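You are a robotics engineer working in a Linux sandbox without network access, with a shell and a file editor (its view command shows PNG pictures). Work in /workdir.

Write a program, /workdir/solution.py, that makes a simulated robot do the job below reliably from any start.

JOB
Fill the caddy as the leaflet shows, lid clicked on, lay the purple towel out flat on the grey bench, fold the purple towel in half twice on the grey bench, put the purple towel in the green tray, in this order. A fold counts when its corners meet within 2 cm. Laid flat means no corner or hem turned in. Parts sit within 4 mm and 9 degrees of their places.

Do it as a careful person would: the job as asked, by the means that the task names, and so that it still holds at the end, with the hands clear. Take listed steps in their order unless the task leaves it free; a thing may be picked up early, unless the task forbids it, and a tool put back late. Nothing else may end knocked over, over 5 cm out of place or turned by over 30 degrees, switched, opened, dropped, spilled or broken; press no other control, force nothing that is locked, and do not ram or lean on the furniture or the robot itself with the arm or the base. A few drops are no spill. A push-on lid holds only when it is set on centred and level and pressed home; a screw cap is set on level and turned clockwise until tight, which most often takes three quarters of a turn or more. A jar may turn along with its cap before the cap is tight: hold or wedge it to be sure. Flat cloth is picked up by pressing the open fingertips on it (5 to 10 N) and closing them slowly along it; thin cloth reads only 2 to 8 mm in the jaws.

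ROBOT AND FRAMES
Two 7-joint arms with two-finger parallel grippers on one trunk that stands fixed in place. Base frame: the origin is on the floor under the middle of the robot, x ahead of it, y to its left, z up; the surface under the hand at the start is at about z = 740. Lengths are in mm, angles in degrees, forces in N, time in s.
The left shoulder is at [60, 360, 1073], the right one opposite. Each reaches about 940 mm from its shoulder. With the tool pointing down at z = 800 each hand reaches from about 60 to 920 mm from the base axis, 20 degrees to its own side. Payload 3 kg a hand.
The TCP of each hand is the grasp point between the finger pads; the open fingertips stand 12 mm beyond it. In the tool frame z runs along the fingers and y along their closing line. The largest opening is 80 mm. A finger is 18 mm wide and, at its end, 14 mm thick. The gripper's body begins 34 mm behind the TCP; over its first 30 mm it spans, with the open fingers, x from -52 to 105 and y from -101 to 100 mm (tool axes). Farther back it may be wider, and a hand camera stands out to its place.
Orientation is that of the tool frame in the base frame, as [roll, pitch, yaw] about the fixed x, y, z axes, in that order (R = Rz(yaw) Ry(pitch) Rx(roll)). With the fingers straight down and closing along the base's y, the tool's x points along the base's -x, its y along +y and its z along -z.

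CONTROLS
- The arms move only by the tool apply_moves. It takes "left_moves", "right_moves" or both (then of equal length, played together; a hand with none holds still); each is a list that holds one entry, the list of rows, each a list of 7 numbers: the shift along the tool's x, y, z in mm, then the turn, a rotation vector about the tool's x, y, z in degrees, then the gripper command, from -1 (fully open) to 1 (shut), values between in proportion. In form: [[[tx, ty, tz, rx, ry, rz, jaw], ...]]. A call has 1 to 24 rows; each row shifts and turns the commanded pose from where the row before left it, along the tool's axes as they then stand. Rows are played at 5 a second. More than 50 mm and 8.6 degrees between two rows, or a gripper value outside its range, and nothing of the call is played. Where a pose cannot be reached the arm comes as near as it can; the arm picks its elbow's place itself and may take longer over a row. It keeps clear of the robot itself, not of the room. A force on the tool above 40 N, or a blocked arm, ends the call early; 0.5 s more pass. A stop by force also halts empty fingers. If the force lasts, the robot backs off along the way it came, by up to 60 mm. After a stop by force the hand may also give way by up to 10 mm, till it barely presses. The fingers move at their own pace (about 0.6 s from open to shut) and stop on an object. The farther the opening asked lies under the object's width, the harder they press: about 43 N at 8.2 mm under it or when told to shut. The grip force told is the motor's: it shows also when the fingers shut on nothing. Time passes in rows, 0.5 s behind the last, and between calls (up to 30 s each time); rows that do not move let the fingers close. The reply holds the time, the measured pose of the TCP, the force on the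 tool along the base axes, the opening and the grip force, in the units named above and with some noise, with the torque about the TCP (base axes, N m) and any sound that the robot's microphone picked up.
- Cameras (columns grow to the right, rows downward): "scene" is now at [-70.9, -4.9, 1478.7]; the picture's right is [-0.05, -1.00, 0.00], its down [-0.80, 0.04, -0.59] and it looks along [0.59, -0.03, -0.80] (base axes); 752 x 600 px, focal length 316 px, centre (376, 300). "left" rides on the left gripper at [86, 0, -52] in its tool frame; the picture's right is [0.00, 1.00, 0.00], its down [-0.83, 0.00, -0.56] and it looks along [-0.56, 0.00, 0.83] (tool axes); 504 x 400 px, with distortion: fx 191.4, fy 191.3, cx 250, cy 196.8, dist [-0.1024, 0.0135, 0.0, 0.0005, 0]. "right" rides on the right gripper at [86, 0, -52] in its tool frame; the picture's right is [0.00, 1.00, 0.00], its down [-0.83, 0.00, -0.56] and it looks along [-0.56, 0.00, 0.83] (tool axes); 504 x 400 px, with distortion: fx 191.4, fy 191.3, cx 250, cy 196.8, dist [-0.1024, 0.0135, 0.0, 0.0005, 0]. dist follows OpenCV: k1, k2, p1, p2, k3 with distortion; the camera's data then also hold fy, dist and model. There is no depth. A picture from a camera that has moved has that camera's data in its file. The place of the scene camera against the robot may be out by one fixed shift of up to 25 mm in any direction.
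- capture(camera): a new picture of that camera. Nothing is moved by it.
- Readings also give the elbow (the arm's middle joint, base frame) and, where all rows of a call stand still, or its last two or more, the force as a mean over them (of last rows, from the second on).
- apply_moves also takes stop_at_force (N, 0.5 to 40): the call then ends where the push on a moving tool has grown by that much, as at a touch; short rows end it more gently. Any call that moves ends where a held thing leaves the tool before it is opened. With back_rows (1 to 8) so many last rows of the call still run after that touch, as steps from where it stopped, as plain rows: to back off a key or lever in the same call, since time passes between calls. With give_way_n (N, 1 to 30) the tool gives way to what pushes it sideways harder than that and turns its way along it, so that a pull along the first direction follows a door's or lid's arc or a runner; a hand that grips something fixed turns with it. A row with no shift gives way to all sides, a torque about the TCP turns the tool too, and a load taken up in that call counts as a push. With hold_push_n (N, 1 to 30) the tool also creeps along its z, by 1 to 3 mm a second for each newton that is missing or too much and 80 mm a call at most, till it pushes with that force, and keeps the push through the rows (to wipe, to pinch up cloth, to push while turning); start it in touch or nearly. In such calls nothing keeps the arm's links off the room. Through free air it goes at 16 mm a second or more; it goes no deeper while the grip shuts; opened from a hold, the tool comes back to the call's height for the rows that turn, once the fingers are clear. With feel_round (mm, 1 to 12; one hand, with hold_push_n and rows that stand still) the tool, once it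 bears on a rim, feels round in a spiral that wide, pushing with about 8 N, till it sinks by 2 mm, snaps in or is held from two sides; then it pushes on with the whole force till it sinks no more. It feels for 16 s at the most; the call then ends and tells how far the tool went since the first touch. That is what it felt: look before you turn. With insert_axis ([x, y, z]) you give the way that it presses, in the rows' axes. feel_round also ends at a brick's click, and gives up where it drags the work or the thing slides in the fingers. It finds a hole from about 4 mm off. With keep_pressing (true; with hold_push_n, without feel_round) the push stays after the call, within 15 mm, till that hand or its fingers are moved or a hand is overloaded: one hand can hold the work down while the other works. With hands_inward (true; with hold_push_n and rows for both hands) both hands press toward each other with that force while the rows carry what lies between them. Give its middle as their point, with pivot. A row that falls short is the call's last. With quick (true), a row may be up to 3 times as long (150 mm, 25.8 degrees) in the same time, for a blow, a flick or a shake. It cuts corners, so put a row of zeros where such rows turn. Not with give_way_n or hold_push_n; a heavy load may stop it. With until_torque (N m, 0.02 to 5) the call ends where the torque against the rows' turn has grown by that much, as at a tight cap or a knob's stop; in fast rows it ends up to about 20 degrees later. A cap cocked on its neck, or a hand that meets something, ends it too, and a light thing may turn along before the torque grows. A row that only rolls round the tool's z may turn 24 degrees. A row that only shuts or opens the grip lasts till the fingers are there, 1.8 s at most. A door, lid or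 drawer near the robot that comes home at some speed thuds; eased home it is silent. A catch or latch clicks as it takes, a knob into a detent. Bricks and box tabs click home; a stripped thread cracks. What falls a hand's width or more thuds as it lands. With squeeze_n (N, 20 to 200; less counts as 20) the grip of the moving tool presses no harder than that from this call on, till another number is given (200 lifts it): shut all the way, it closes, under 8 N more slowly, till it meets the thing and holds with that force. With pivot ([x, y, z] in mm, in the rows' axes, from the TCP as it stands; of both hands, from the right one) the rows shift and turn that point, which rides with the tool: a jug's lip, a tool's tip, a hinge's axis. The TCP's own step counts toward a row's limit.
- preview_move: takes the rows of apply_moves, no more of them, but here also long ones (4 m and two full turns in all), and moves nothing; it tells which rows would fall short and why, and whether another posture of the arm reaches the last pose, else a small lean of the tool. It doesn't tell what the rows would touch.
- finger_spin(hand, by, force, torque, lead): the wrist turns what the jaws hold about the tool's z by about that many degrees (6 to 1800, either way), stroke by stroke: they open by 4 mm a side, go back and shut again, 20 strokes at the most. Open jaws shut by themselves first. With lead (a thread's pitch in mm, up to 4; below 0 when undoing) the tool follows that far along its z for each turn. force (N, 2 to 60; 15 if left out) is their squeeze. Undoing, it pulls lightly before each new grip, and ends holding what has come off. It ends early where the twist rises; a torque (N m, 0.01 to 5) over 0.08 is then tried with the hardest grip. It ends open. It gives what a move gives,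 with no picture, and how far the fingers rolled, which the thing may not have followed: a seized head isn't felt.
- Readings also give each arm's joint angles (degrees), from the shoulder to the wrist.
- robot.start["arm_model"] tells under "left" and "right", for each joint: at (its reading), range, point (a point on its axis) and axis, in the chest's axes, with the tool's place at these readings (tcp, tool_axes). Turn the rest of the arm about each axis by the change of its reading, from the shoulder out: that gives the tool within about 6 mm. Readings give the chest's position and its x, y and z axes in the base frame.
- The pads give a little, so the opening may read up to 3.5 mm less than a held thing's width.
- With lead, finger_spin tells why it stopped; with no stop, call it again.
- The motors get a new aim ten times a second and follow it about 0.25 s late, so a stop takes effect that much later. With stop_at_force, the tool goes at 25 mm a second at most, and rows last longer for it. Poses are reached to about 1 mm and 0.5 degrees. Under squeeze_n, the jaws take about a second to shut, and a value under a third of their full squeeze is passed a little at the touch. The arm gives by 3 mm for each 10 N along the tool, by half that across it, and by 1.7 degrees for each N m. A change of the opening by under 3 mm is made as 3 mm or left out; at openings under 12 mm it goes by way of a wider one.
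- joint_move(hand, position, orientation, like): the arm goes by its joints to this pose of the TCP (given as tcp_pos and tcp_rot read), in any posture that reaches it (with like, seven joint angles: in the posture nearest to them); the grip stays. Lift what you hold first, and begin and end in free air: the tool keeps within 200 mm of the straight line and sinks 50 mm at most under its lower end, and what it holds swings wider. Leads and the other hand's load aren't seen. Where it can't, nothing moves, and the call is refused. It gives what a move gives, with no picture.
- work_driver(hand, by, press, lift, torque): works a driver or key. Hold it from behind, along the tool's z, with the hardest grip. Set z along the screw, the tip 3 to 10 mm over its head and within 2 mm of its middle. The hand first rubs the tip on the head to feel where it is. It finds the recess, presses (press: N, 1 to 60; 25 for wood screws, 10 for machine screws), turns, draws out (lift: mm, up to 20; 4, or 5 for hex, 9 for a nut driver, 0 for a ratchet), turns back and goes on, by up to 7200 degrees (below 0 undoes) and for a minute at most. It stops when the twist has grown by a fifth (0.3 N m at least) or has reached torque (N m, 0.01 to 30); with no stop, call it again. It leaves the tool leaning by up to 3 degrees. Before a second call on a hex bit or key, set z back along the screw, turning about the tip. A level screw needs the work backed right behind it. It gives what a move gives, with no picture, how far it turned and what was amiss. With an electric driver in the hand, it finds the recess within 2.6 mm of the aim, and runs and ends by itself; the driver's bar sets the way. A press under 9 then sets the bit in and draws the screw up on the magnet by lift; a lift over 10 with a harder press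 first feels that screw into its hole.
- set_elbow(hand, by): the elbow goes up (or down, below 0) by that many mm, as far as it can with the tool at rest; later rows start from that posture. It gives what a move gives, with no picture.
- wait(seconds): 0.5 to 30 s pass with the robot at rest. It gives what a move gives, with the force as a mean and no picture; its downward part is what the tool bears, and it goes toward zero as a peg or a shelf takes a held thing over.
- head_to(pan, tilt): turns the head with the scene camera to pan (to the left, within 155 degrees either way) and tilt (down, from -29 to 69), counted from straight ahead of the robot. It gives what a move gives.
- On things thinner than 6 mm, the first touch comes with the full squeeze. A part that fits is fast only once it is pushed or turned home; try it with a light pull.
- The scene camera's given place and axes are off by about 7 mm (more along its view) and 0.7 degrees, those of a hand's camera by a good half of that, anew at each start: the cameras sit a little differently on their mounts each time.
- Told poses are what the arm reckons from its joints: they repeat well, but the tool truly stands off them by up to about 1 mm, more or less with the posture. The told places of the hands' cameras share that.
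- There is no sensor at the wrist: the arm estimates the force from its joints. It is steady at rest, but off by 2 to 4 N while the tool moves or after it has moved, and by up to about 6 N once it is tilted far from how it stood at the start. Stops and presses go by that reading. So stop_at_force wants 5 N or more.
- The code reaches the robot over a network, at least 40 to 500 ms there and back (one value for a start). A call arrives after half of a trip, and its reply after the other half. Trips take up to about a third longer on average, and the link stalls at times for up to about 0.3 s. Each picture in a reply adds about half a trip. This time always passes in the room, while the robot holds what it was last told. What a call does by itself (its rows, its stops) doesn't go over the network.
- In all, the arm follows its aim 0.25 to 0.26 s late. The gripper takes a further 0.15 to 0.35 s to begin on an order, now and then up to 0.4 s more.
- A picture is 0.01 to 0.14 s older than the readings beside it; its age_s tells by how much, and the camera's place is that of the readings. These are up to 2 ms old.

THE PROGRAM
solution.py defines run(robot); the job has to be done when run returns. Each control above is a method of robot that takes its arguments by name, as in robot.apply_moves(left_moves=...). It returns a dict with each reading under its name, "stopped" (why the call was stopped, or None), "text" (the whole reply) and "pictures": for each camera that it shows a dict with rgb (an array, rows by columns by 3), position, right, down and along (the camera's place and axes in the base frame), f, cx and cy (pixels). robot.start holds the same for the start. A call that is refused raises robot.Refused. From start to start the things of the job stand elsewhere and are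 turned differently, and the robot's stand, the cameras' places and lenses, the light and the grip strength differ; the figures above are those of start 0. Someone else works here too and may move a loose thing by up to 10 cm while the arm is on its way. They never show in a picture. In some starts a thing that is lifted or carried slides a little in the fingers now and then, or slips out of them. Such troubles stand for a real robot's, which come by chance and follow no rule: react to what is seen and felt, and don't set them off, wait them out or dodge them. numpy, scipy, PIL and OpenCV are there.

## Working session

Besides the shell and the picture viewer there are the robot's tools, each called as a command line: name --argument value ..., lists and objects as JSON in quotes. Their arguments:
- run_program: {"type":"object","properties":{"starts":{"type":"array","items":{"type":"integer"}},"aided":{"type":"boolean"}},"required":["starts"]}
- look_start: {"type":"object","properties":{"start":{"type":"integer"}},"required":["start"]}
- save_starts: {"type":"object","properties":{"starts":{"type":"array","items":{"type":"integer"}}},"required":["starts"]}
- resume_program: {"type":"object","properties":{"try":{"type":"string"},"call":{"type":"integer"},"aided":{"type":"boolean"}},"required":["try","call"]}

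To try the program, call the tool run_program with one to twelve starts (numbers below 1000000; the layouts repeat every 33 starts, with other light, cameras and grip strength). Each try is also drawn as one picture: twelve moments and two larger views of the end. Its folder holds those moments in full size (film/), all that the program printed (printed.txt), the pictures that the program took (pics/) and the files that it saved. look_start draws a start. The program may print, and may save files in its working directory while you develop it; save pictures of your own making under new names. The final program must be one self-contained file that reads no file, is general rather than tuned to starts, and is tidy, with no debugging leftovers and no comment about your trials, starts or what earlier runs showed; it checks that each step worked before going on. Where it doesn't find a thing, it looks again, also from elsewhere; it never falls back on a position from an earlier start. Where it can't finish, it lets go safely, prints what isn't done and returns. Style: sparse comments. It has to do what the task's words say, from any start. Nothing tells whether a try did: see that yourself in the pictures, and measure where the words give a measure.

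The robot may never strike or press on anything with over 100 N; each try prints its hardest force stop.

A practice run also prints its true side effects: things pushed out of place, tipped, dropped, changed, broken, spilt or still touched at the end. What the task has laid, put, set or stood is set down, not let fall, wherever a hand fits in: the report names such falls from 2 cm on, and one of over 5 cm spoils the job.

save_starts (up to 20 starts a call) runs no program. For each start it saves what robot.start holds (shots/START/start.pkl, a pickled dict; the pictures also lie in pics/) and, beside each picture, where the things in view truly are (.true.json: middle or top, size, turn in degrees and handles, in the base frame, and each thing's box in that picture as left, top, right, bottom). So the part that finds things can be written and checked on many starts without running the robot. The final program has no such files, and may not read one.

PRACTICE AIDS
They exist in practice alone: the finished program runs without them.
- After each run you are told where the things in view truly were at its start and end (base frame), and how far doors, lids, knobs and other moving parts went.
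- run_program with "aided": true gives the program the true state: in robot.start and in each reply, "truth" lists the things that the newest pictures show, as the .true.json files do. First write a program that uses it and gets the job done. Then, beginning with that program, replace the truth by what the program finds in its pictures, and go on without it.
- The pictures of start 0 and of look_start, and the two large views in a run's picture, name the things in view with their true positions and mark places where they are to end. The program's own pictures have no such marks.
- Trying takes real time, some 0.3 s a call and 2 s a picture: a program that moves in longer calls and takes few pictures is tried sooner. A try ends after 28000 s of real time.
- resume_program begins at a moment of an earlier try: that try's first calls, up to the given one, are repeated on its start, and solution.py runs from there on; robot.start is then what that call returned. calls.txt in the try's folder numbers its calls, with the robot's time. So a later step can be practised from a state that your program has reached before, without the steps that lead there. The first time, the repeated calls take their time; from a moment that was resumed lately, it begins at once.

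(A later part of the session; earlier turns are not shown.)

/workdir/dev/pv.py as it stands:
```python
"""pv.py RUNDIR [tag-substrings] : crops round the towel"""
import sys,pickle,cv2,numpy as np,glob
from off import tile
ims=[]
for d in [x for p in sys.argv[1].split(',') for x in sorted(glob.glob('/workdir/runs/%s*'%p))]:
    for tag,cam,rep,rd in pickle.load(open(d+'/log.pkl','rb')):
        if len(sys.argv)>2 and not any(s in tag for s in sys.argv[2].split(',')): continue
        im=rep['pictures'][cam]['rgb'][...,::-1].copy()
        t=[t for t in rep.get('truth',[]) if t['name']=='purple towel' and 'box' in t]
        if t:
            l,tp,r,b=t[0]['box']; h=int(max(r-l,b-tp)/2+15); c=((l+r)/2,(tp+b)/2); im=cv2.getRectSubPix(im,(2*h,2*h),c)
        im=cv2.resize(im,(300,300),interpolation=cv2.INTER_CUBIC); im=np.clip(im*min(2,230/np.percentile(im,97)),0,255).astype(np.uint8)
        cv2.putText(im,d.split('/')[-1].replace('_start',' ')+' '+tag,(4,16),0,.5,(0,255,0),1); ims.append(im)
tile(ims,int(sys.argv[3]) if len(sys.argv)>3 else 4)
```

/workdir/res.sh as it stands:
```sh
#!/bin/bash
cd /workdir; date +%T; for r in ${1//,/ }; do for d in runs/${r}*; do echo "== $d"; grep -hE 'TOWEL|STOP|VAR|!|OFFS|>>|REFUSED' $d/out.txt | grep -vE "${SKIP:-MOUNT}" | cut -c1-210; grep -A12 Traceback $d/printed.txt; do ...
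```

```bash
cd /workdir; ./res.sh 035
```

```text
22:50:58
== runs/035_start11
>> SEE #16 size [239. 248.] yaw 26.5 blunt 53 area 0.50 | [[510, 10, 743], [607, -78, 746], [440, -159, 743], [376, 96, 743]] err [-1. -1.] [-2. -4.] 0.48 782.0
>> SEE #31 size [325. 281.] yaw -0.9 blunt 14 area 0.99 | [[640, 120, 745], [640, -158, 746], [322, -155, 743], [327, 112, 743]] err [0. 0.] [-1. -2.] 0.95 759.0
>> SEE #46 size [329. 282.] yaw -0.9 blunt 16 area 1.00 | [[639, 119, 745], [640, -158, 746], [317, -158, 743], [327, 114, 743]] err [ 1. -1.] [-1. -2.] 0.96 761.0
>> SEE #61 size [327. 282.] yaw -0.8 blunt 14 area 1.00 | [[640, 121, 745], [642, -155, 746], [322, -155, 743], [326, 115, 743]] err [-0. -3.] [-1. -3.] 0.95 759.0
>> SEE #78 size [327. 283.] yaw -1.1 blunt 14 area 0.99 | [[639, 119, 745], [642, -158, 746], [321, -156, 743], [329, 114, 743]] err [ 1. -2.] [-0. -3.] 0.97 761.0
>> SEE #93 size [328. 282.] yaw -0.8 blunt 14 area 1.00 | [[639, 119, 745], [639, -158, 746], [319, -157, 743], [326, 114, 743]] err [ 1. -2.] [-0. -3.] 0.96 761.0
#100 spread apply {'hold_push_n': 7} t=301.1 STOP | l p[353.6, 91.8, 757.5] f[1, 0, 0] gap 6.1 gf 4 q[46, 21, -2, 154, 7, 5, -51] e225 | r p[343.0, -139.3, 756.9] f[0, 1, 4] gap 4.2 gf 39 q[39, 19, -1, 160, 1, 
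   ! stopped in row 14 (left hand): the held thing left the tool
>> SEE #109 size [326. 282.] yaw -0.7 blunt 14 area 0.99 | [[639, 121, 745], [641, -156, 746], [322, -155, 743], [327, 114, 743]] err [ 1. -1.] [ 0. -3.] 0.95 760.0
>> SEE #124 size [330. 283.] yaw -1.4 blunt 15 area 1.00 | [[640, 116, 745], [638, -162, 746], [314, -156, 743], [328, 114, 743]] err [ 1. -0.] [-2. -4.] 0.98 760.0
#131 spread apply {'hold_push_n': 7} t=396.5 STOP | l p[354.4, 94.1, 756.8] f[-2, -2, 3] gap 5.9 gf 6 q[55, 22, -7, 153, 24, 7, -65] e208 | r p[336.7, -140.4, 756.5] f[-1, 2, 2] gap 7.3 gf 2 q[44, 19, -1, 160, 
   ! stopped in row 14 (right hand): the held thing left the tool
>> SEE #140 size [329. 282.] yaw -0.4 blunt 16 area 1.00 | [[641, 122, 745], [640, -155, 746], [319, -156, 743], [328, 115, 743]] err [ 1. -1.] [-1. -4.] 0.96 761.0
>> TROUBLE the towel could not be laid flat and folded
== runs/035_start20
>> SEE #16 size [239. 248.] yaw 26.7 blunt 52 area 0.50 | [[460, 60, 743], [557, -28, 746], [390, -109, 743], [325, 146, 743]] err [ 0. -1.] [-1. -3.] 0.48 782.0
>> SEE #33 size [329. 280.] yaw 1.3 blunt 13 area 1.00 | [[597, 165, 743], [594, -113, 743], [283, -119, 743], [270, 149, 743]] err [ 0. -3.] [ 1. -3.] 0.97 756.0
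>> SEE #48 size [329. 280.] yaw -2.9 blunt 11 area 1.01 | [[608, 152, 743], [592, -125, 743], [279, -111, 743], [282, 159, 743]] err [1. 1.] [-0. -2.] 0.98 756.0
>> LOWER #59 328 [[325.0, 168.0], [323.0, -112.0]] [[333, 166, 743], [330, -111, 749], [523, -117, 866], [517, 153, 854]]
>> SEE #65 size [172. 290.] yaw 1.2 blunt 17 area 0.54 | STRIP right [ -6. -13.] left [-21. -21.] 0.52 760.0
>> FAIL fold_along Slip() [60.2, 0.0]
>> SEE #80 size [173. 272.] yaw 0.3 blunt 15 area 0.49 | STRIP right [ -6. -13.] left [-28. -14.] 0.47 767.0
>> SEE #91 size [182. 178.] yaw 0.1 blunt 14 area 0.33 | PACK A0 B[ -5. -10.] C[ -3. -31.] D[ 13. -14.] z[53.  3.  7. 49.] spread 31 0.27 793.0
>> TRAY [253. 214.] (array([ 3., -2.]), 0.3)
#95 draw_in apply  t=220.0 STOP | l p[472.9, 183.9, 938.8] f[0, 0, -2] gap 70.4 gf 0 q[-71, 18, 92, 139, -12, 52, 34] e422 real 497
   ! stopped in row 7 (right hand): the force on the tool passed its limit at 61 N (the readings are from after the stop) (hand on the other arm)
>> MOVED
>> FAIL draw_in Slip() [70.4, 40.1]
#97 recover apply  t=221.2 STOP | l p[471.4, 185.5, 951.8] f[0, 1, 1] gap 45.2 gf 0 q[-76, 17, 97, 138, -12, 54, 34] e418 real 499
   ! stopped in row 1 (right hand): the force on the tool passed its limit at 40 N (the readings are from after the stop)
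>> SEE #107 size [175. 160.] yaw -0.5 blunt 11 area 0.28 | PACK A0 B[ -5. -10.] C[ -3. -31.] D[ 13. -14.] z[53.  3.  7. 49.] spread 31 0.27 793.0
>> TRAY [253. 213.] (array([ 3., -1.]), 0.2)
>> TRAY [253. 212.] (array([ 2., -1.]), 0.3)
>> SEE #122 size [170. 151.] yaw 37.0 blunt 12 area 0.27 | PACK A0 B[3. 4.] C[ -1. -24.] D[  9. -11.] z[28.  7. 12.  8.] spread 29 0.26 785.0
>> TRAY [253. 212.] (array([ 2., -1.]), 0.3)
== runs/035_start3
>> SEE #16 size [238. 249.] yaw 26.2 blunt 52 area 0.50 | [[460, -40, 743], [557, -128, 746], [390, -209, 743], [326, 46, 743]] err [ 0. -0.] [-1. -3.] 0.48 782.0
   ! heard: thud, thud
>> SEE #33 size [324. 280.] yaw -0.6 blunt 25 area 0.93 | [[606, 62, 744], [591, -214, 743], [321, -210, 743], [276, 51, 743]] err [1. 1.] [-16.  -4.] 0.9 760.0
>> SEE #50 size [327. 284.] yaw -5.6 blunt 32 area 0.95 | [[604, 40, 744], [534, -209, 743], [311, -203, 743], [275, 63, 743]] err [1. 1.] [-29. -12.] 0.9 760.0
#59 spread apply {'hold_push_n': 7} t=150.9 STOP | l p[303.3, 47.3, 756.8] f[-1, -1, 2] gap 5.7 gf 7 q[60, 21, -4, 153, 16, 5, -45] e197 | r p[307.1, -194.5, 757.4] f[-1, 0, 4] gap 15.4 gf 21 q[-64, -38, 122, 1
   ! stopped in row 14 (left hand): the held thing left the tool
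>> SEE #70 size [319. 281.] yaw -2.9 blunt 30 area 0.94 | [[598, 51, 744], [576, -224, 743], [328, -198, 743], [277, 64, 743]] err [1. 1.] [-30. -17.] 0.91 762.0
>> FAIL see_towel Trouble('the right hand cannot get to a place to look from') [55.0, 54.6]
>> TROUBLE the right hand cannot get to a place to look from
== runs/035_start6
>> SEE #16 size [238. 247.] yaw 26.3 blunt 52 area 0.50 | [[460, 60, 743], [557, -28, 746], [390, -109, 743], [326, 146, 743]] err [ 1. -0.] [-1. -2.] 0.48 782.0
#26 spread apply  t=59.4 STOP | l p[307.5, 142.1, 769.4] f[1, -4, -1] gap 4.0 gf 27 q[42, 14, -1, 166, -1, 0, -48] e255 | r p[304.5, -89.9, 769.7] f[2, 5, -2] gap 3.8 gf 40 q[23, 18, 15, 157, -44, 8, -8] e-273 
   ! stopped in row 24 (right hand): the force on the tool passed its limit at 60 N (the readings are from after the stop)
>> FAIL spread Slip() [4.0, 3.8]
>> SEE #35 size [335. 279.] yaw 1.4 blunt 15 area 1.00 | [[594, 169, 744], [587, -109, 745], [268, -115, 743], [258, 151, 743]] err [ 1. -4.] [-2. -3.] 0.96 753.0
#42 spread apply {'hold_push_n': 7} t=91.5 STOP | l p[285.5, 132.2, 757.1] f[0, -1, 2] gap 6.2 gf 2 q[46, 17, -1, 166, -4, -4, -33] e238 | r p[290.7, -96.0, 756.9] f[-1, 0, 2] gap 5.6 gf 7 q[50, 18, 0, 162, 2, 
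   ! stopped in row 14 (left hand): the held thing left the tool
>> SEE #53 size [326. 280.] yaw -1.7 blunt 12 area 0.99 | [[601, 162, 743], [585, -115, 744], [276, -107, 743], [275, 165, 743]] err [ 3. -2.] [1. 1.] 0.96 758.0
   ! the right forearm leant on something, up to 8 N
>> LOWER #64 320 [[317.0, 169.0], [315.0, -109.0]] [[321, 170, 743], [320, -107, 746], [516, -110, 866], [510, 166, 852]]
>> SEE #70 size [159. 303.] yaw 1.0 blunt 14 area 0.50 | STRIP right [ 13. -12.] left [ 15. -19.] 0.49 779.0
>> SEE #81 size [161. 162.] yaw 0.9 blunt 12 area 0.28 | PACK A0 B[  6. -12.] C[ 9. 12.] D[17. -7.] z[57.  3.  9. 51.] spread 24 0.25 797.0
>> TRAY [250. 210.] (array([1., 2.]), 0.1)
#85 draw_in apply  t=192.0 STOP | l p[464.3, 198.5, 937.7] f[-1, 0, 0] gap 69.8 gf 0 q[-77, 21, 96, 141, -17, 52, 37] e446 real 443
   ! stopped in row 7 (right hand): the force on the tool passed its limit at 51 N (the readings are from after the stop) (hand on the other arm)
>> MOVED
>> FAIL draw_in Slip() [69.8, 40.3]
>> SEE #99 size [154. 156.] yaw 0.4 blunt 16 area 0.26 | PACK A0 B[  6. -12.] C[ 9. 12.] D[17. -7.] z[57.  3.  9. 51.] spread 24 0.25 797.0
>> TRAY [250. 210.] (array([1., 2.]), 0.2)
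>> TRAY [250. 210.] (array([1., 2.]), 0.3)
>> SEE #114 size [156. 151.] yaw -24.4 blunt 13 area 0.25 | PACK A0 B[  8. -20.] C[10.  2.] D[ 16. -16.] z[56.  9. 10. 55.] spread 23 0.25 797.0
>> TRAY [251. 210.] (array([1., 2.]), 0.4)
```

```bash
cd /workdir; grep -B2 -A1 'leant' runs/035_start6/out.txt | cut -c1-330; sed -n '/^#92/,/^#123/p' runs/035_start20/out.txt | cut -c1-170 | head -40; cd dev; python3 pv.py 035_start20,035_start6 see_towel,lower 6
```

```text
#61 fold_across apply  t=140.6  | l p[304.4, 145.1, 789.2] f[-1, 0, 0] gap 4.2 gf 31 q[44, 8, -2, 168, 2, 4, -46] e273 | r p[300.6, -84.1, 789.4] f[0, 0, 0] gap 4.3 gf 40 q[55, 12, -5, 160, 7, 8, -53] e-244 real 304
#62 fold_across apply  t=143.7  | l p[307.3, 145.8, 1076.5] f[-1, -6, -1] gap 4.2 gf 31 q[44, -41, -3, 155, -2, 66, -47] e463 | r p[307.6, -90.9, 1075.8] f[-1, 5, -1] gap 4.2 gf 39 q[55, -33, -7, 150, -4, 63, -39] e-451 real 316
   ! the right forearm leant on something, up to 8 N
#63 fold_across apply  t=147.7  | l p[517.8, 145.9, 881.3] f[0, -4, 1] gap 4.2 gf 30 q[37, 11, -12, 136, 4, 33, -68] e288 | r p[517.4, -90.9, 881.1] f[0, 4, 1] gap 4.2 gf 40 q[46, 15, -16, 131, 7, 35, -65] e-261 real 333
#92 see_tray apply  t=214.0  | l p[518.5, 350.0, 991.6] f[0, -1, 0] gap 45.2 gf 0 q[15, 2, -14, 126, 1, 72, 0] e355 real 489
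>> TRAY [253. 214.] (array([ 3., -2.]), 0.3)
#94 draw_in apply  t=215.5  | l p[518.4, 350.1, 991.5] f[0, -2, 0] gap 70.4 gf 0 q[15, 2, -14, 126, 1, 72, 0] e355 real 492
#95 draw_in apply  t=220.0 STOP | l p[472.9, 183.9, 938.8] f[0, 0, -2] gap 70.4 gf 0 q[-71, 18, 92, 139, -12, 52, 34] e422 real 497
   ! stopped in row 7 (right hand): the force on the tool passed its limit at 61 N (the readings are from after the stop) (hand on the other arm)
>> MOVED
>> FAIL draw_in Slip() [70.4, 40.1]
#97 recover apply  t=221.2 STOP | l p[471.4, 185.5, 951.8] f[0, 1, 1] gap 45.2 gf 0 q[-76, 17, 97, 138, -12, 54, 34] e418 real 499
   ! stopped in row 1 (right hand): the force on the tool passed its limit at 40 N (the readings are from after the stop)
#98 recover apply  t=222.2  | l p[471.5, 184.1, 951.3] f[0, 1, 0] gap 45.2 gf 0 q[-76, 17, 97, 138, -12, 54, 34] e418 real 500
#99 recover joint  t=225.7  | l p[429.6, 340.1, 1040.0] f[2, 0, 0] gap 45.2 gf 0 q[3, -30, 0, 153, 0, 57, 3] e364 real 504
#100 recover apply  t=226.6  | l p[429.7, 340.1, 1039.9] f[2, 0, 0] gap 45.2 gf 0 q[3, -30, 0, 153, 0, 57, 3] e364 real 506
#101 recover apply  t=227.9  | r p[464.7, -15.1, 953.3] f[0, 0, 2] gap 45.2 gf 0 q[21, 14, 16, 118, 11, 64, 32] e-284 real 507
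#102 recover apply  t=230.7  | r p[425.3, -362.1, 1018.3] f[0, 0, 0] gap 45.2 gf 0 q[2, -29, -3, 156, 0, 53, 0] e-368 real 510
#103 see_towel apply  t=231.9  | r p[425.1, -361.9, 1018.4] f[1, 0, 1] gap 45.2 gf 0 q[2, -29, -3, 156, 0, 53, 0] e-368 real 511
#104 see_towel apply  t=233.9  | l p[502.9, 236.0, 961.7] f[0, -1, -1] gap 45.2 gf 0 q[8, 4, 6, 128, 5, 68, 12] e336 real 513
#106 see_towel apply  t=237.1  | l p[468.2, -105.6, 1022.0] f[-1, -1, 1] gap 45.2 gf 0 q[28, 25, 20, 92, 7, 78, 45] e240 real 518
>> SEE #107 size [175. 160.] yaw -0.5 blunt 11 area 0.28 | PACK A0 B[ -5. -10.] C[ -3. -31.] D[ 13. -14.] z[53.  3.  7. 49.] spread 31 0.27 793.0
#108 see_tray apply  t=240.1  | l p[503.8, 237.6, 992.2] f[0, -1, 0] gap 45.2 gf 0 q[8, 2, 6, 126, 5, 72, 12] e339 real 522
>> TRAY [253. 213.] (array([ 3., -1.]), 0.2)
#110 see_tray apply  t=241.6  | l p[504.1, 238.0, 992.2] f[0, -1, 0] gap 45.2 gf 0 q[8, 2, 6, 126, 5, 72, 12] e339 real 525
>> TRAY [253. 212.] (array([ 2., -1.]), 0.3)
#112 draw_in apply  t=243.3  | l p[504.1, 237.9, 992.2] f[0, -1, 0] gap 70.4 gf 0 q[8, 2, 6, 126, 5, 72, 12] e339 real 528
#113 draw_in apply  t=246.0  | l p[405.3, -41.4, 869.1] f[2, 1, 0] gap 70.4 gf 0 q[31, 17, 18, 131, -9, 33, 55] e254 real 531
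#115 draw_in apply  t=247.7  | l p[405.3, -41.1, 775.0] f[1, 1, 0] gap 70.4 gf 0 q[35, 30, 12, 129, -16, 22, 60] e216 real 535
#116 draw_in apply {'hold_push_n': 8} t=252.8  | l p[406.3, -42.0, 764.5] f[1, -1, 8] gap 13.3 gf 26 q[36, 31, 12, 129, -17, 20, 61] e211 real 556
#117 draw_in apply  t=253.8  | l p[405.2, -40.8, 787.9] f[1, 1, 0] gap 12.6 gf 24 q[34, 28, 13, 130, -16, 23, 60] e221 real 561
#118 draw_in apply  t=258.9  | l p[422.4, 256.8, 776.4] f[1, -1, 0] gap 12.2 gf 24 q[14, 15, 1, 158, -4, 6, 59] e319 real 589
#119 draw_in apply  t=261.1  | l p[422.2, 257.4, 845.8] f[1, 0, -1] gap 45.6 gf 0 q[12, 0, 4, 160, 0, 19, 56] e337 real 600
#120 see_towel apply  t=262.4  | r p[425.0, -361.8, 1018.2] f[1, 1, 2] gap 45.2 gf 0 q[2, -29, -3, 156, 0, 53, 0] e-367 real 602
#121 see_towel apply  t=264.7  | l p[501.0, 239.1, 960.6] f[0, 0, 0] gap 45.6 gf 0 q[11, 4, 2, 128, 5, 67, 11] e336 real 604
>> SEE #122 size [170. 151.] yaw 37.0 blunt 12 area 0.27 | PACK A0 B[3. 4.] C[ -1. -24.] D[  9. -11.] z[28.  7. 12.  8.] spread 29 0.26 785.0
#123 see_tray apply  t=266.2  | l p[500.6, 239.2, 990.3] f[1, 0, 0] gap 45.6 gf 0 q[11, 1, 2, 127, 5, 72, 11] e339 real 608
```

View /workdir/pics/a.png

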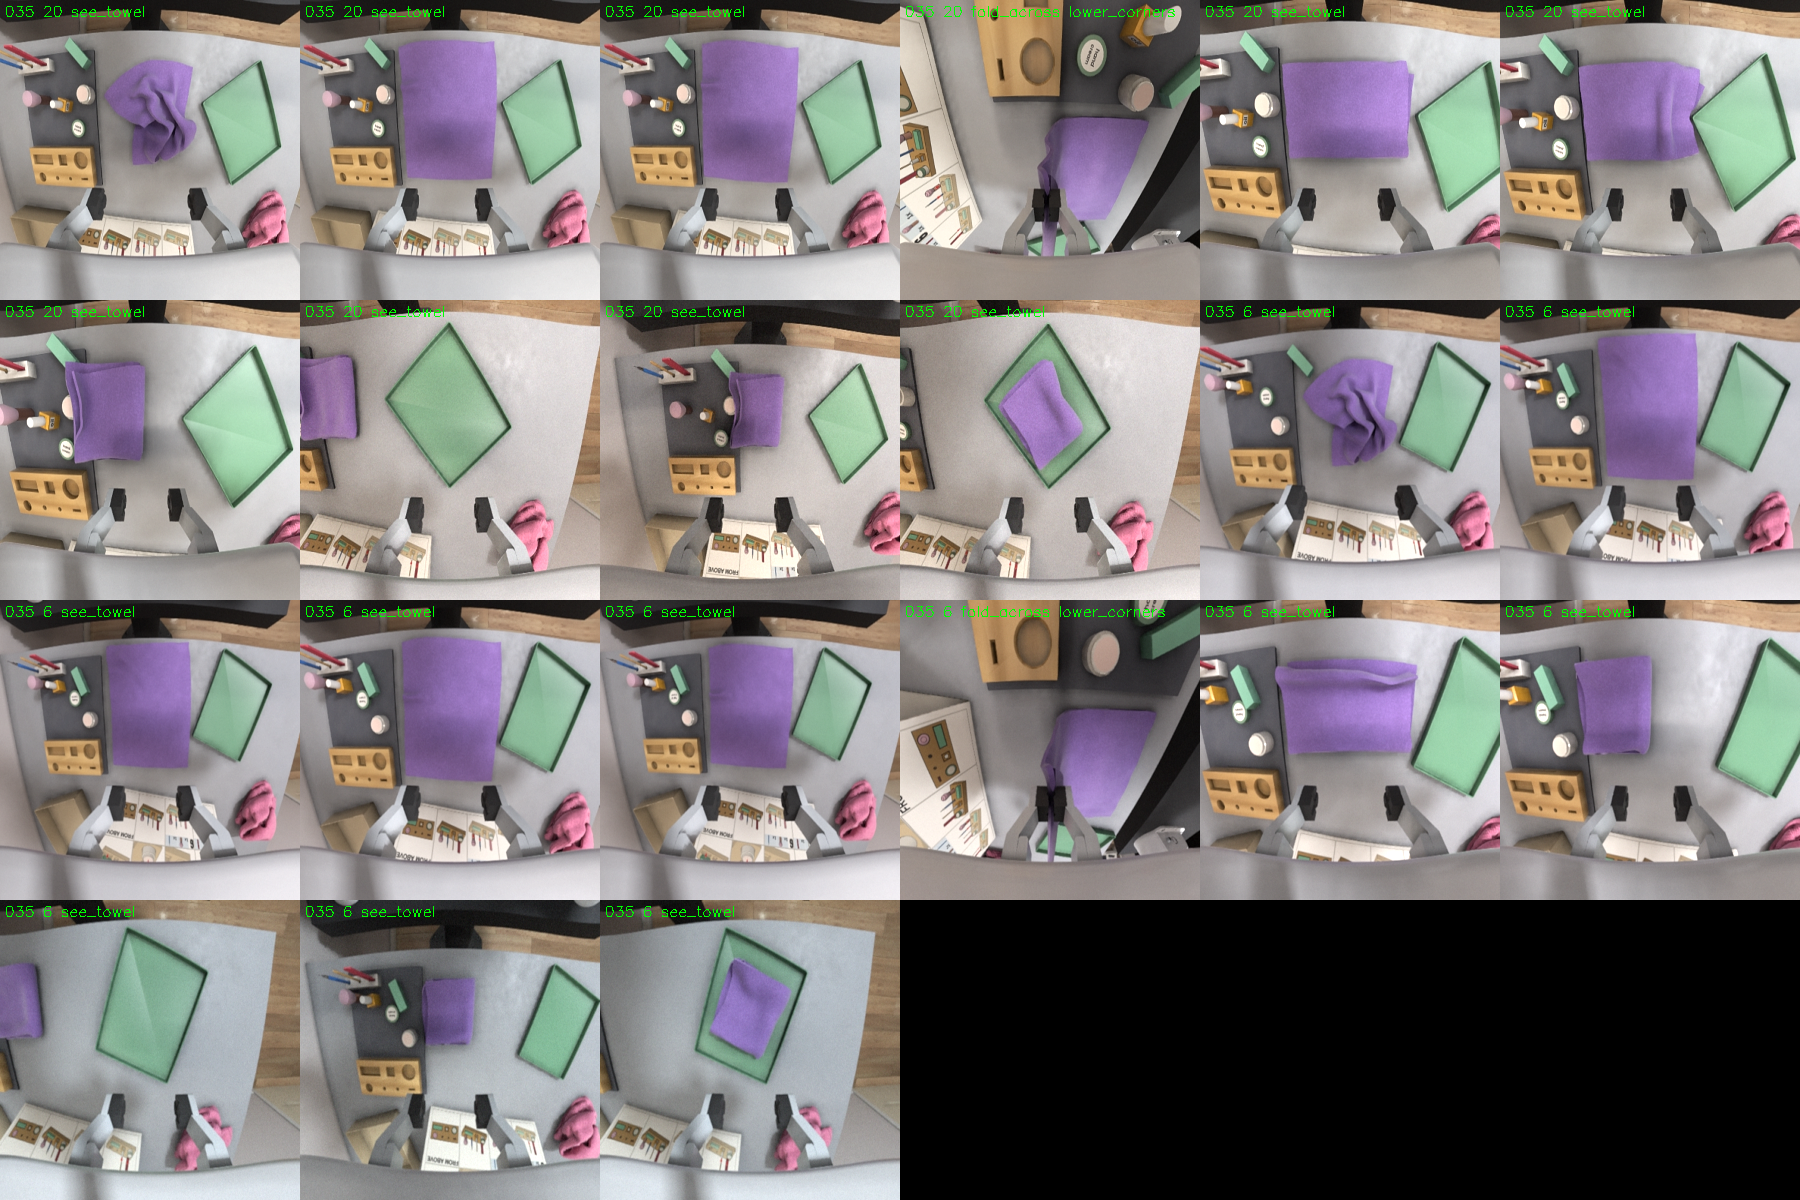

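```bash
cd /workdir; ls; wc -l src/*.py; cat mk.sh res.sh; cat src/10_core.py src/20_rig.py
```

```text
__pycache__
dev
mk.sh
pics
res.sh
runs
shots
solution.py
src
start0
tab.py
truth.pkl
  219 src/10_core.py
  104 src/20_rig.py
  201 src/30_view.py
  152 src/40_room.py
   57 src/45_search.py
   75 src/50_parts.py
  407 src/60_filling.py
  304 src/70_towel.py
 1519 total
#!/bin/bash
cd /workdir; fs=""; for f in "$@"; do fs="$fs dev/$f.py"; done; cat src/*.py dev/aid.py $fs > solution.py; python3 -m py_compile solution.py && echo built; ls runs | tail -1
#!/bin/bash
cd /workdir; date +%T; for r in ${1//,/ }; do for d in runs/${r}*; do echo "== $d"; grep -hE 'TOWEL|STOP|VAR|!|OFFS|>>|REFUSED' $d/out.txt | grep -vE "${SKIP:-MOUNT}" | cut -c1-210; grep -A12 Traceback $d/printed.txt; done; done; cd dev; [ -n "$2" ] && python3 pv.py "$@"
"""Fills the manicure caddy, then spreads, folds and puts away the purple towel. Lengths in mm, angles in degrees."""
import functools
import itertools

import cv2
import numpy as np
from scipy import ndimage
from scipy.spatial import ConvexHull
from scipy.spatial.transform import Rotation

BENCH = 740.0
UP = np.array([0.0, 0.0, 1.0])
TIP = 12.0


class Trouble(Exception):
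    """A step cannot be finished."""


def say(*words):
    print(*words, flush=True)


# ---------------------------------------------------------------- geometry

def vec(*parts):
    return np.concatenate(parts, axis=None).astype(float)


def norm(v):
    return float(np.linalg.norm(v))


def unit(v):
    v = np.asarray(v, float)
    return v / max(norm(v), 1e-9)


def across(v):
    return np.array([-v[1], v[0]])


def heading(v):
    return float(np.degrees(np.arctan2(v[1], v[0])))


def toward(angle):
    return np.array([np.cos(np.radians(angle)), np.sin(np.radians(angle))])


def wrap(angle, period=360.0):
    return (angle + period / 2) % period - period / 2


def turn(rotvec):
    return cv2.Rodrigues(np.radians(np.asarray(rotvec, float)))[0]


def turn_of(R):
    sine = np.array([R[2, 1] - R[1, 2], R[0, 2] - R[2, 0], R[1, 0] - R[0, 1]]) / 2
    cosine = (np.trace(R) - 1) / 2
    if cosine < -0.9:
        return Rotation.from_matrix(R).as_rotvec(degrees=True)
    return np.degrees(np.arctan2(norm(sine), cosine)) * unit(sine)


def yawed(angle):
    return turn([0, 0, angle])


def down(yaw, pitch=0.0, roll=0.0):
    """Tool pointing down with its camera looking towards yaw; pitch lifts the camera's side."""
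    return yawed(yaw) @ np.diag([-1.0, 1.0, -1.0]) @ turn([0, pitch, 0]) @ turn([roll, 0, 0])


class Pose:
    def __init__(self, p, R=None):
        self.p = np.array(p, float)
        self.R = np.eye(3) if R is None else np.array(R, float)

    def __mul__(self, other):
        return Pose(self.p + self.R @ other.p, self.R @ other.R)

    def __call__(self, points):
        return np.asarray(points, float) @ self.R.T + self.p

    def inv(self):
        return Pose(-self.R.T @ self.p, self.R.T)

    def shifted(self, by):
        return Pose(self.p + by, self.R)

    def at_height(self, z):
        return Pose(vec(self.p[:2], z), self.R)

    def nudged(self, step):
        return Pose(self.p + step[:3], turn(step[3:]) @ self.R)

    def offset_to(self, other):
        return vec(other.p - self.p, turn_of(other.R @ self.R.T))

    def steps_to(self, other, n):
        whole = self.offset_to(other)
        return [self.nudged(whole * (i + 1) / n) for i in range(n)]

    def count_to(self, other, mm, degrees):
        whole = self.offset_to(other)
        return int(max(1, np.ceil(norm(whole[:3]) / mm), np.ceil(norm(whole[3:]) / degrees)))

    @property
    def tilt(self):
        return float(np.degrees(np.arccos(np.clip(self.R[2, 2], -1, 1))))


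def ring(radius, z, count=32):
    angles = np.arange(count) * 2 * np.pi / count
    return np.c_[radius * np.cos(angles), radius * np.sin(angles), np.full(count, z)]


def lathe(*profile):
    return np.vstack([ring(radius, z) for z, radius in profile])


def cuboid(half_x, half_y, *levels):
    return np.array([[x, y, z] for z in levels for x, y in ((half_x, half_y), (-half_x, half_y), (-half_x, -half_y), (half_x, -half_y))], float)


def lattice(*spans, step=7.0):
    axes = [np.linspace(low, high, int(np.ceil(abs(high - low) / step)) + 1) for low, high in spans]
    return np.stack(np.meshgrid(*axes), -1).reshape(-1, len(spans))


def hull_order(points):
    return cv2.convexHull(np.ascontiguousarray(points[:, :2], np.float32), returnPoints=False)[:, 0]


# ---------------------------------------------------------------- arms

class Chain:
    """Kinematics of one arm, for choosing postures and foreseeing where its elbow goes."""

    def __init__(self, model, chest):
        self.zero = np.array(model["at"], float)
        self.limits = np.array(model["range"], float)
        self.points = np.array(model["point"], float) + chest
        self.axes = np.array([unit(a) for a in model["axis"]])
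        self.tool = Pose(np.array(model["tcp"]) + chest, Rotation.from_matrix(np.array(model["tool_axes"]).T).as_matrix())
        self.shoulder = self.points[0]
        self.side = np.sign(self.shoulder[1])

    def forward(self, q):
        R, t = np.eye(3), np.zeros(3)
        points, axes = np.empty((7, 3)), np.empty((7, 3))
        for i in range(7):
            points[i], axes[i] = R @ self.points[i] + t, R @ self.axes[i]
            step = turn(axes[i] * (q[i] - self.zero[i]))
            R, t = step @ R, step @ (t - points[i]) + points[i]
        return Pose(t, R) * self.tool, points, axes

    def converge(self, q, goal, inward=None, rounds=2):
        """Smallest joint change to a pose; with inward, the elbow also stands that far in from the arm's plane."""
        q = np.array(q, float)
        side = vec(-self.side * across(unit(goal.p[:2] - self.shoulder[:2])), 0)
        for _ in range(rounds):
            tool, points, axes = self.forward(q)
            error = tool.offset_to(goal)
            jacobian = np.vstack([np.radians(np.cross(axes, tool.p - points).T), axes.T])
            if inward is not None:
                row = np.radians(np.cross(axes, points[3] - points) @ side) * (np.arange(7) < 3)
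                jacobian = np.vstack([jacobian, row])
                error = vec(error, inward - (points[3] - self.shoulder) @ side)
            if norm(error) < 0.05:
                break
            step = jacobian.T @ np.linalg.solve(jacobian @ jacobian.T + 1e-3 * np.eye(len(error)), error)
            q += step * min(1.0, 25 / np.abs(step).max())
        return q, norm(error)

    def posture(self, goal, inward):
        reach = goal.p[:2] - self.shoulder[:2]
        bearing = heading(reach)
        facing = heading(np.cross(goal.R[:, 1], UP))
        lean = np.clip((norm(reach) - 450) / 5, -30, 50)
        swing = np.degrees(np.arcsin(min(inward / 330, 1)))
        sense = np.sign(self.axes[0, 2])
        roll = (-self.side * -1 * (facing - bearing) + 209) % 360 - 209
        first = np.degrees(np.arctan2(swing, lean)) if swing else 0.0
        seeds = [[sense * bearing, lean, 0, 130, 0, 45, roll]]
        if swing:
            fold = wrap(first, 180)
            seeds.insert(0, [sense * bearing + fold, np.hypot(lean, swing) * (1 if abs(first) <= 90 else -1), -fold, 130, 0, 45, roll])
        found = []
        for seed in seeds:
            q, error = self.converge(seed, goal, inward, 14)
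            q[6] = (q[6] + 225) % 360 - 225
            if error < 0.5 and self.slack(q) > 0:
                found.append(q)
        return max(found, key=self.slack) if found else None

    def slack(self, q):
        return float(np.minimum(q - self.limits[:, 0], self.limits[:, 1] - q).min())

    def follow(self, q, poses):
        """The postures passed through on straight moves to these poses; None where that fails."""
        here, passed = self.forward(q)[0], [np.array(q, float)]
        for pose in poses:
            for step in here.steps_to(pose, here.count_to(pose, 40, 15)):
                q, error = self.converge(q, step, rounds=3)
                if error > 3:
                    return None
                passed.append(q)
            here = pose
        return passed

    def outermost(self, q):
        """The least y that the arm's links take up."""
        _, points, axes = self.forward(q)
        elbow = points[3, 1] - 75 * abs(axes[3, 1]) - 60
        wrist = points[4, 1] - 70 * abs(axes[5, 1]) - 55
        return min(elbow, wrist, points[6, 1] - 60)


class Hand:
    def __init__(self, rig, name):
        self.rig, self.name = rig, name
        self.chain = rig.chains[name]
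        self.aim = self.pose
        self.opening = 80.0 if self.gap > 78 else self.gap if self.grip < 5 else 0.0
        self.mount = np.zeros(6)
        self.load = np.empty((0, 3))

    def reading(self, key):
        return np.array(self.rig.state[f"{self.name}_{key}"], float)

    @property
    def pose(self):
        return Pose(self.reading("tcp_pos"), Rotation.from_euler("xyz", self.reading("tcp_rot"), degrees=True).as_matrix())

    @property
    def yaw(self):
        return heading(np.cross(self.aim.R[:, 1], UP))

    @property
    def gap(self):
        return float(self.reading("finger_gap"))

    @property
    def grip(self):
        return float(self.reading("grasp_force"))

    @property
    def force(self):
        return self.reading("wrist_force")

    @property
    def joints(self):
        return self.reading("joint angles")

    def move(self, *stations, **options):
        return self.rig.move({self: stations}, **options)

    def jaws(self, *openings, **options):
        return self.rig.move({self: [(self.aim, opening) for opening in openings]}, **options)

    def settle(self, goal, within=0.6):
        """Works off what friction in the joints leaves of a move."""
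        for _ in range(4):
            error = self.pose.offset_to(goal)
            if norm(error[:2]) < within and abs(error[2]) < 2 * within and norm(error[3:]) < within:
                break
            self.move(self.aim.nudged(0.6 * error))

    def look(self):
        return View(self.rig.call("capture", camera=self.name)["pictures"][self.name], self, self.pose, self.gap)

    def swing(self, goal, like):
        rotation = Rotation.from_matrix(goal.R).as_euler("xyz", degrees=True)
        try:
            reply = self.rig.call("joint_move", hand=self.name, position=goal.p.tolist(), orientation=rotation.tolist(), like=like.tolist())
        except self.rig.robot.Refused:
            return None
        self.aim = self.pose if reply["stopped"] else goal
        return reply


class Rig:
    def __init__(self, robot):
        self.robot, self.state = robot, robot.start
        chest = np.array(self.state["chest position"], float)
        self.chains = {name: Chain(self.state["arm_model"][name], chest) for name in ("left", "right")}
        self.left, self.right = Hand(self, "left"), Hand(self, "right")

    def call(self, control, **arguments):
        reply = getattr(self.robot, control)(**arguments)
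        if "left_tcp_pos" in reply:
            self.state = reply
        return reply

    def move(self, ways, mm=45.0, degrees=8.0, **options):
        """Leads hands through stations in step; a station is a pose, or a pose and an opening."""
        plans = {hand: [(hand.aim, hand.opening)] for hand in ways}
        for stations in zip(*ways.values()):
            goals = [s if isinstance(s, tuple) else (s, plans[hand][-1][1]) for hand, s in zip(ways, stations)]
            count = max(plans[hand][-1][0].count_to(goal[0], mm, degrees) for hand, goal in zip(ways, goals))
            for plan, (pose, opening) in zip(plans.values(), goals):
                plan += zip(plan[-1][0].steps_to(pose, count), np.linspace(plan[-1][1], opening, count + 1)[1:])
        heard = ""
        for first in range(0, len(plan) - 1, 24):
            rows = {}
            for hand, plan in plans.items():
                part = plan[first:first + 25]
                steps = [(before.inv() * after, opening) for (before, _), (after, opening) in zip(part, part[1:])]
                rows[f"{hand.name}_moves"] = [[vec(s.p, turn_of(s.R), np.clip(1 - opening / 40, -1, 1)).round(4).tolist() for s, opening in steps]]
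                hand.aim, hand.opening = part[-1]
            reply = self.call("apply_moves", **rows, **options)
            heard += reply["text"]
            for hand in ways:
                if reply["stopped"]:
                    hand.aim = hand.pose
                elif "hold_push_n" in options:
                    hand.aim = Pose(hand.pose([0, 0, 0.3 * options["hold_push_n"]]), hand.aim.R)
            if reply["stopped"]:
                break
        return dict(reply, text=heard)
```

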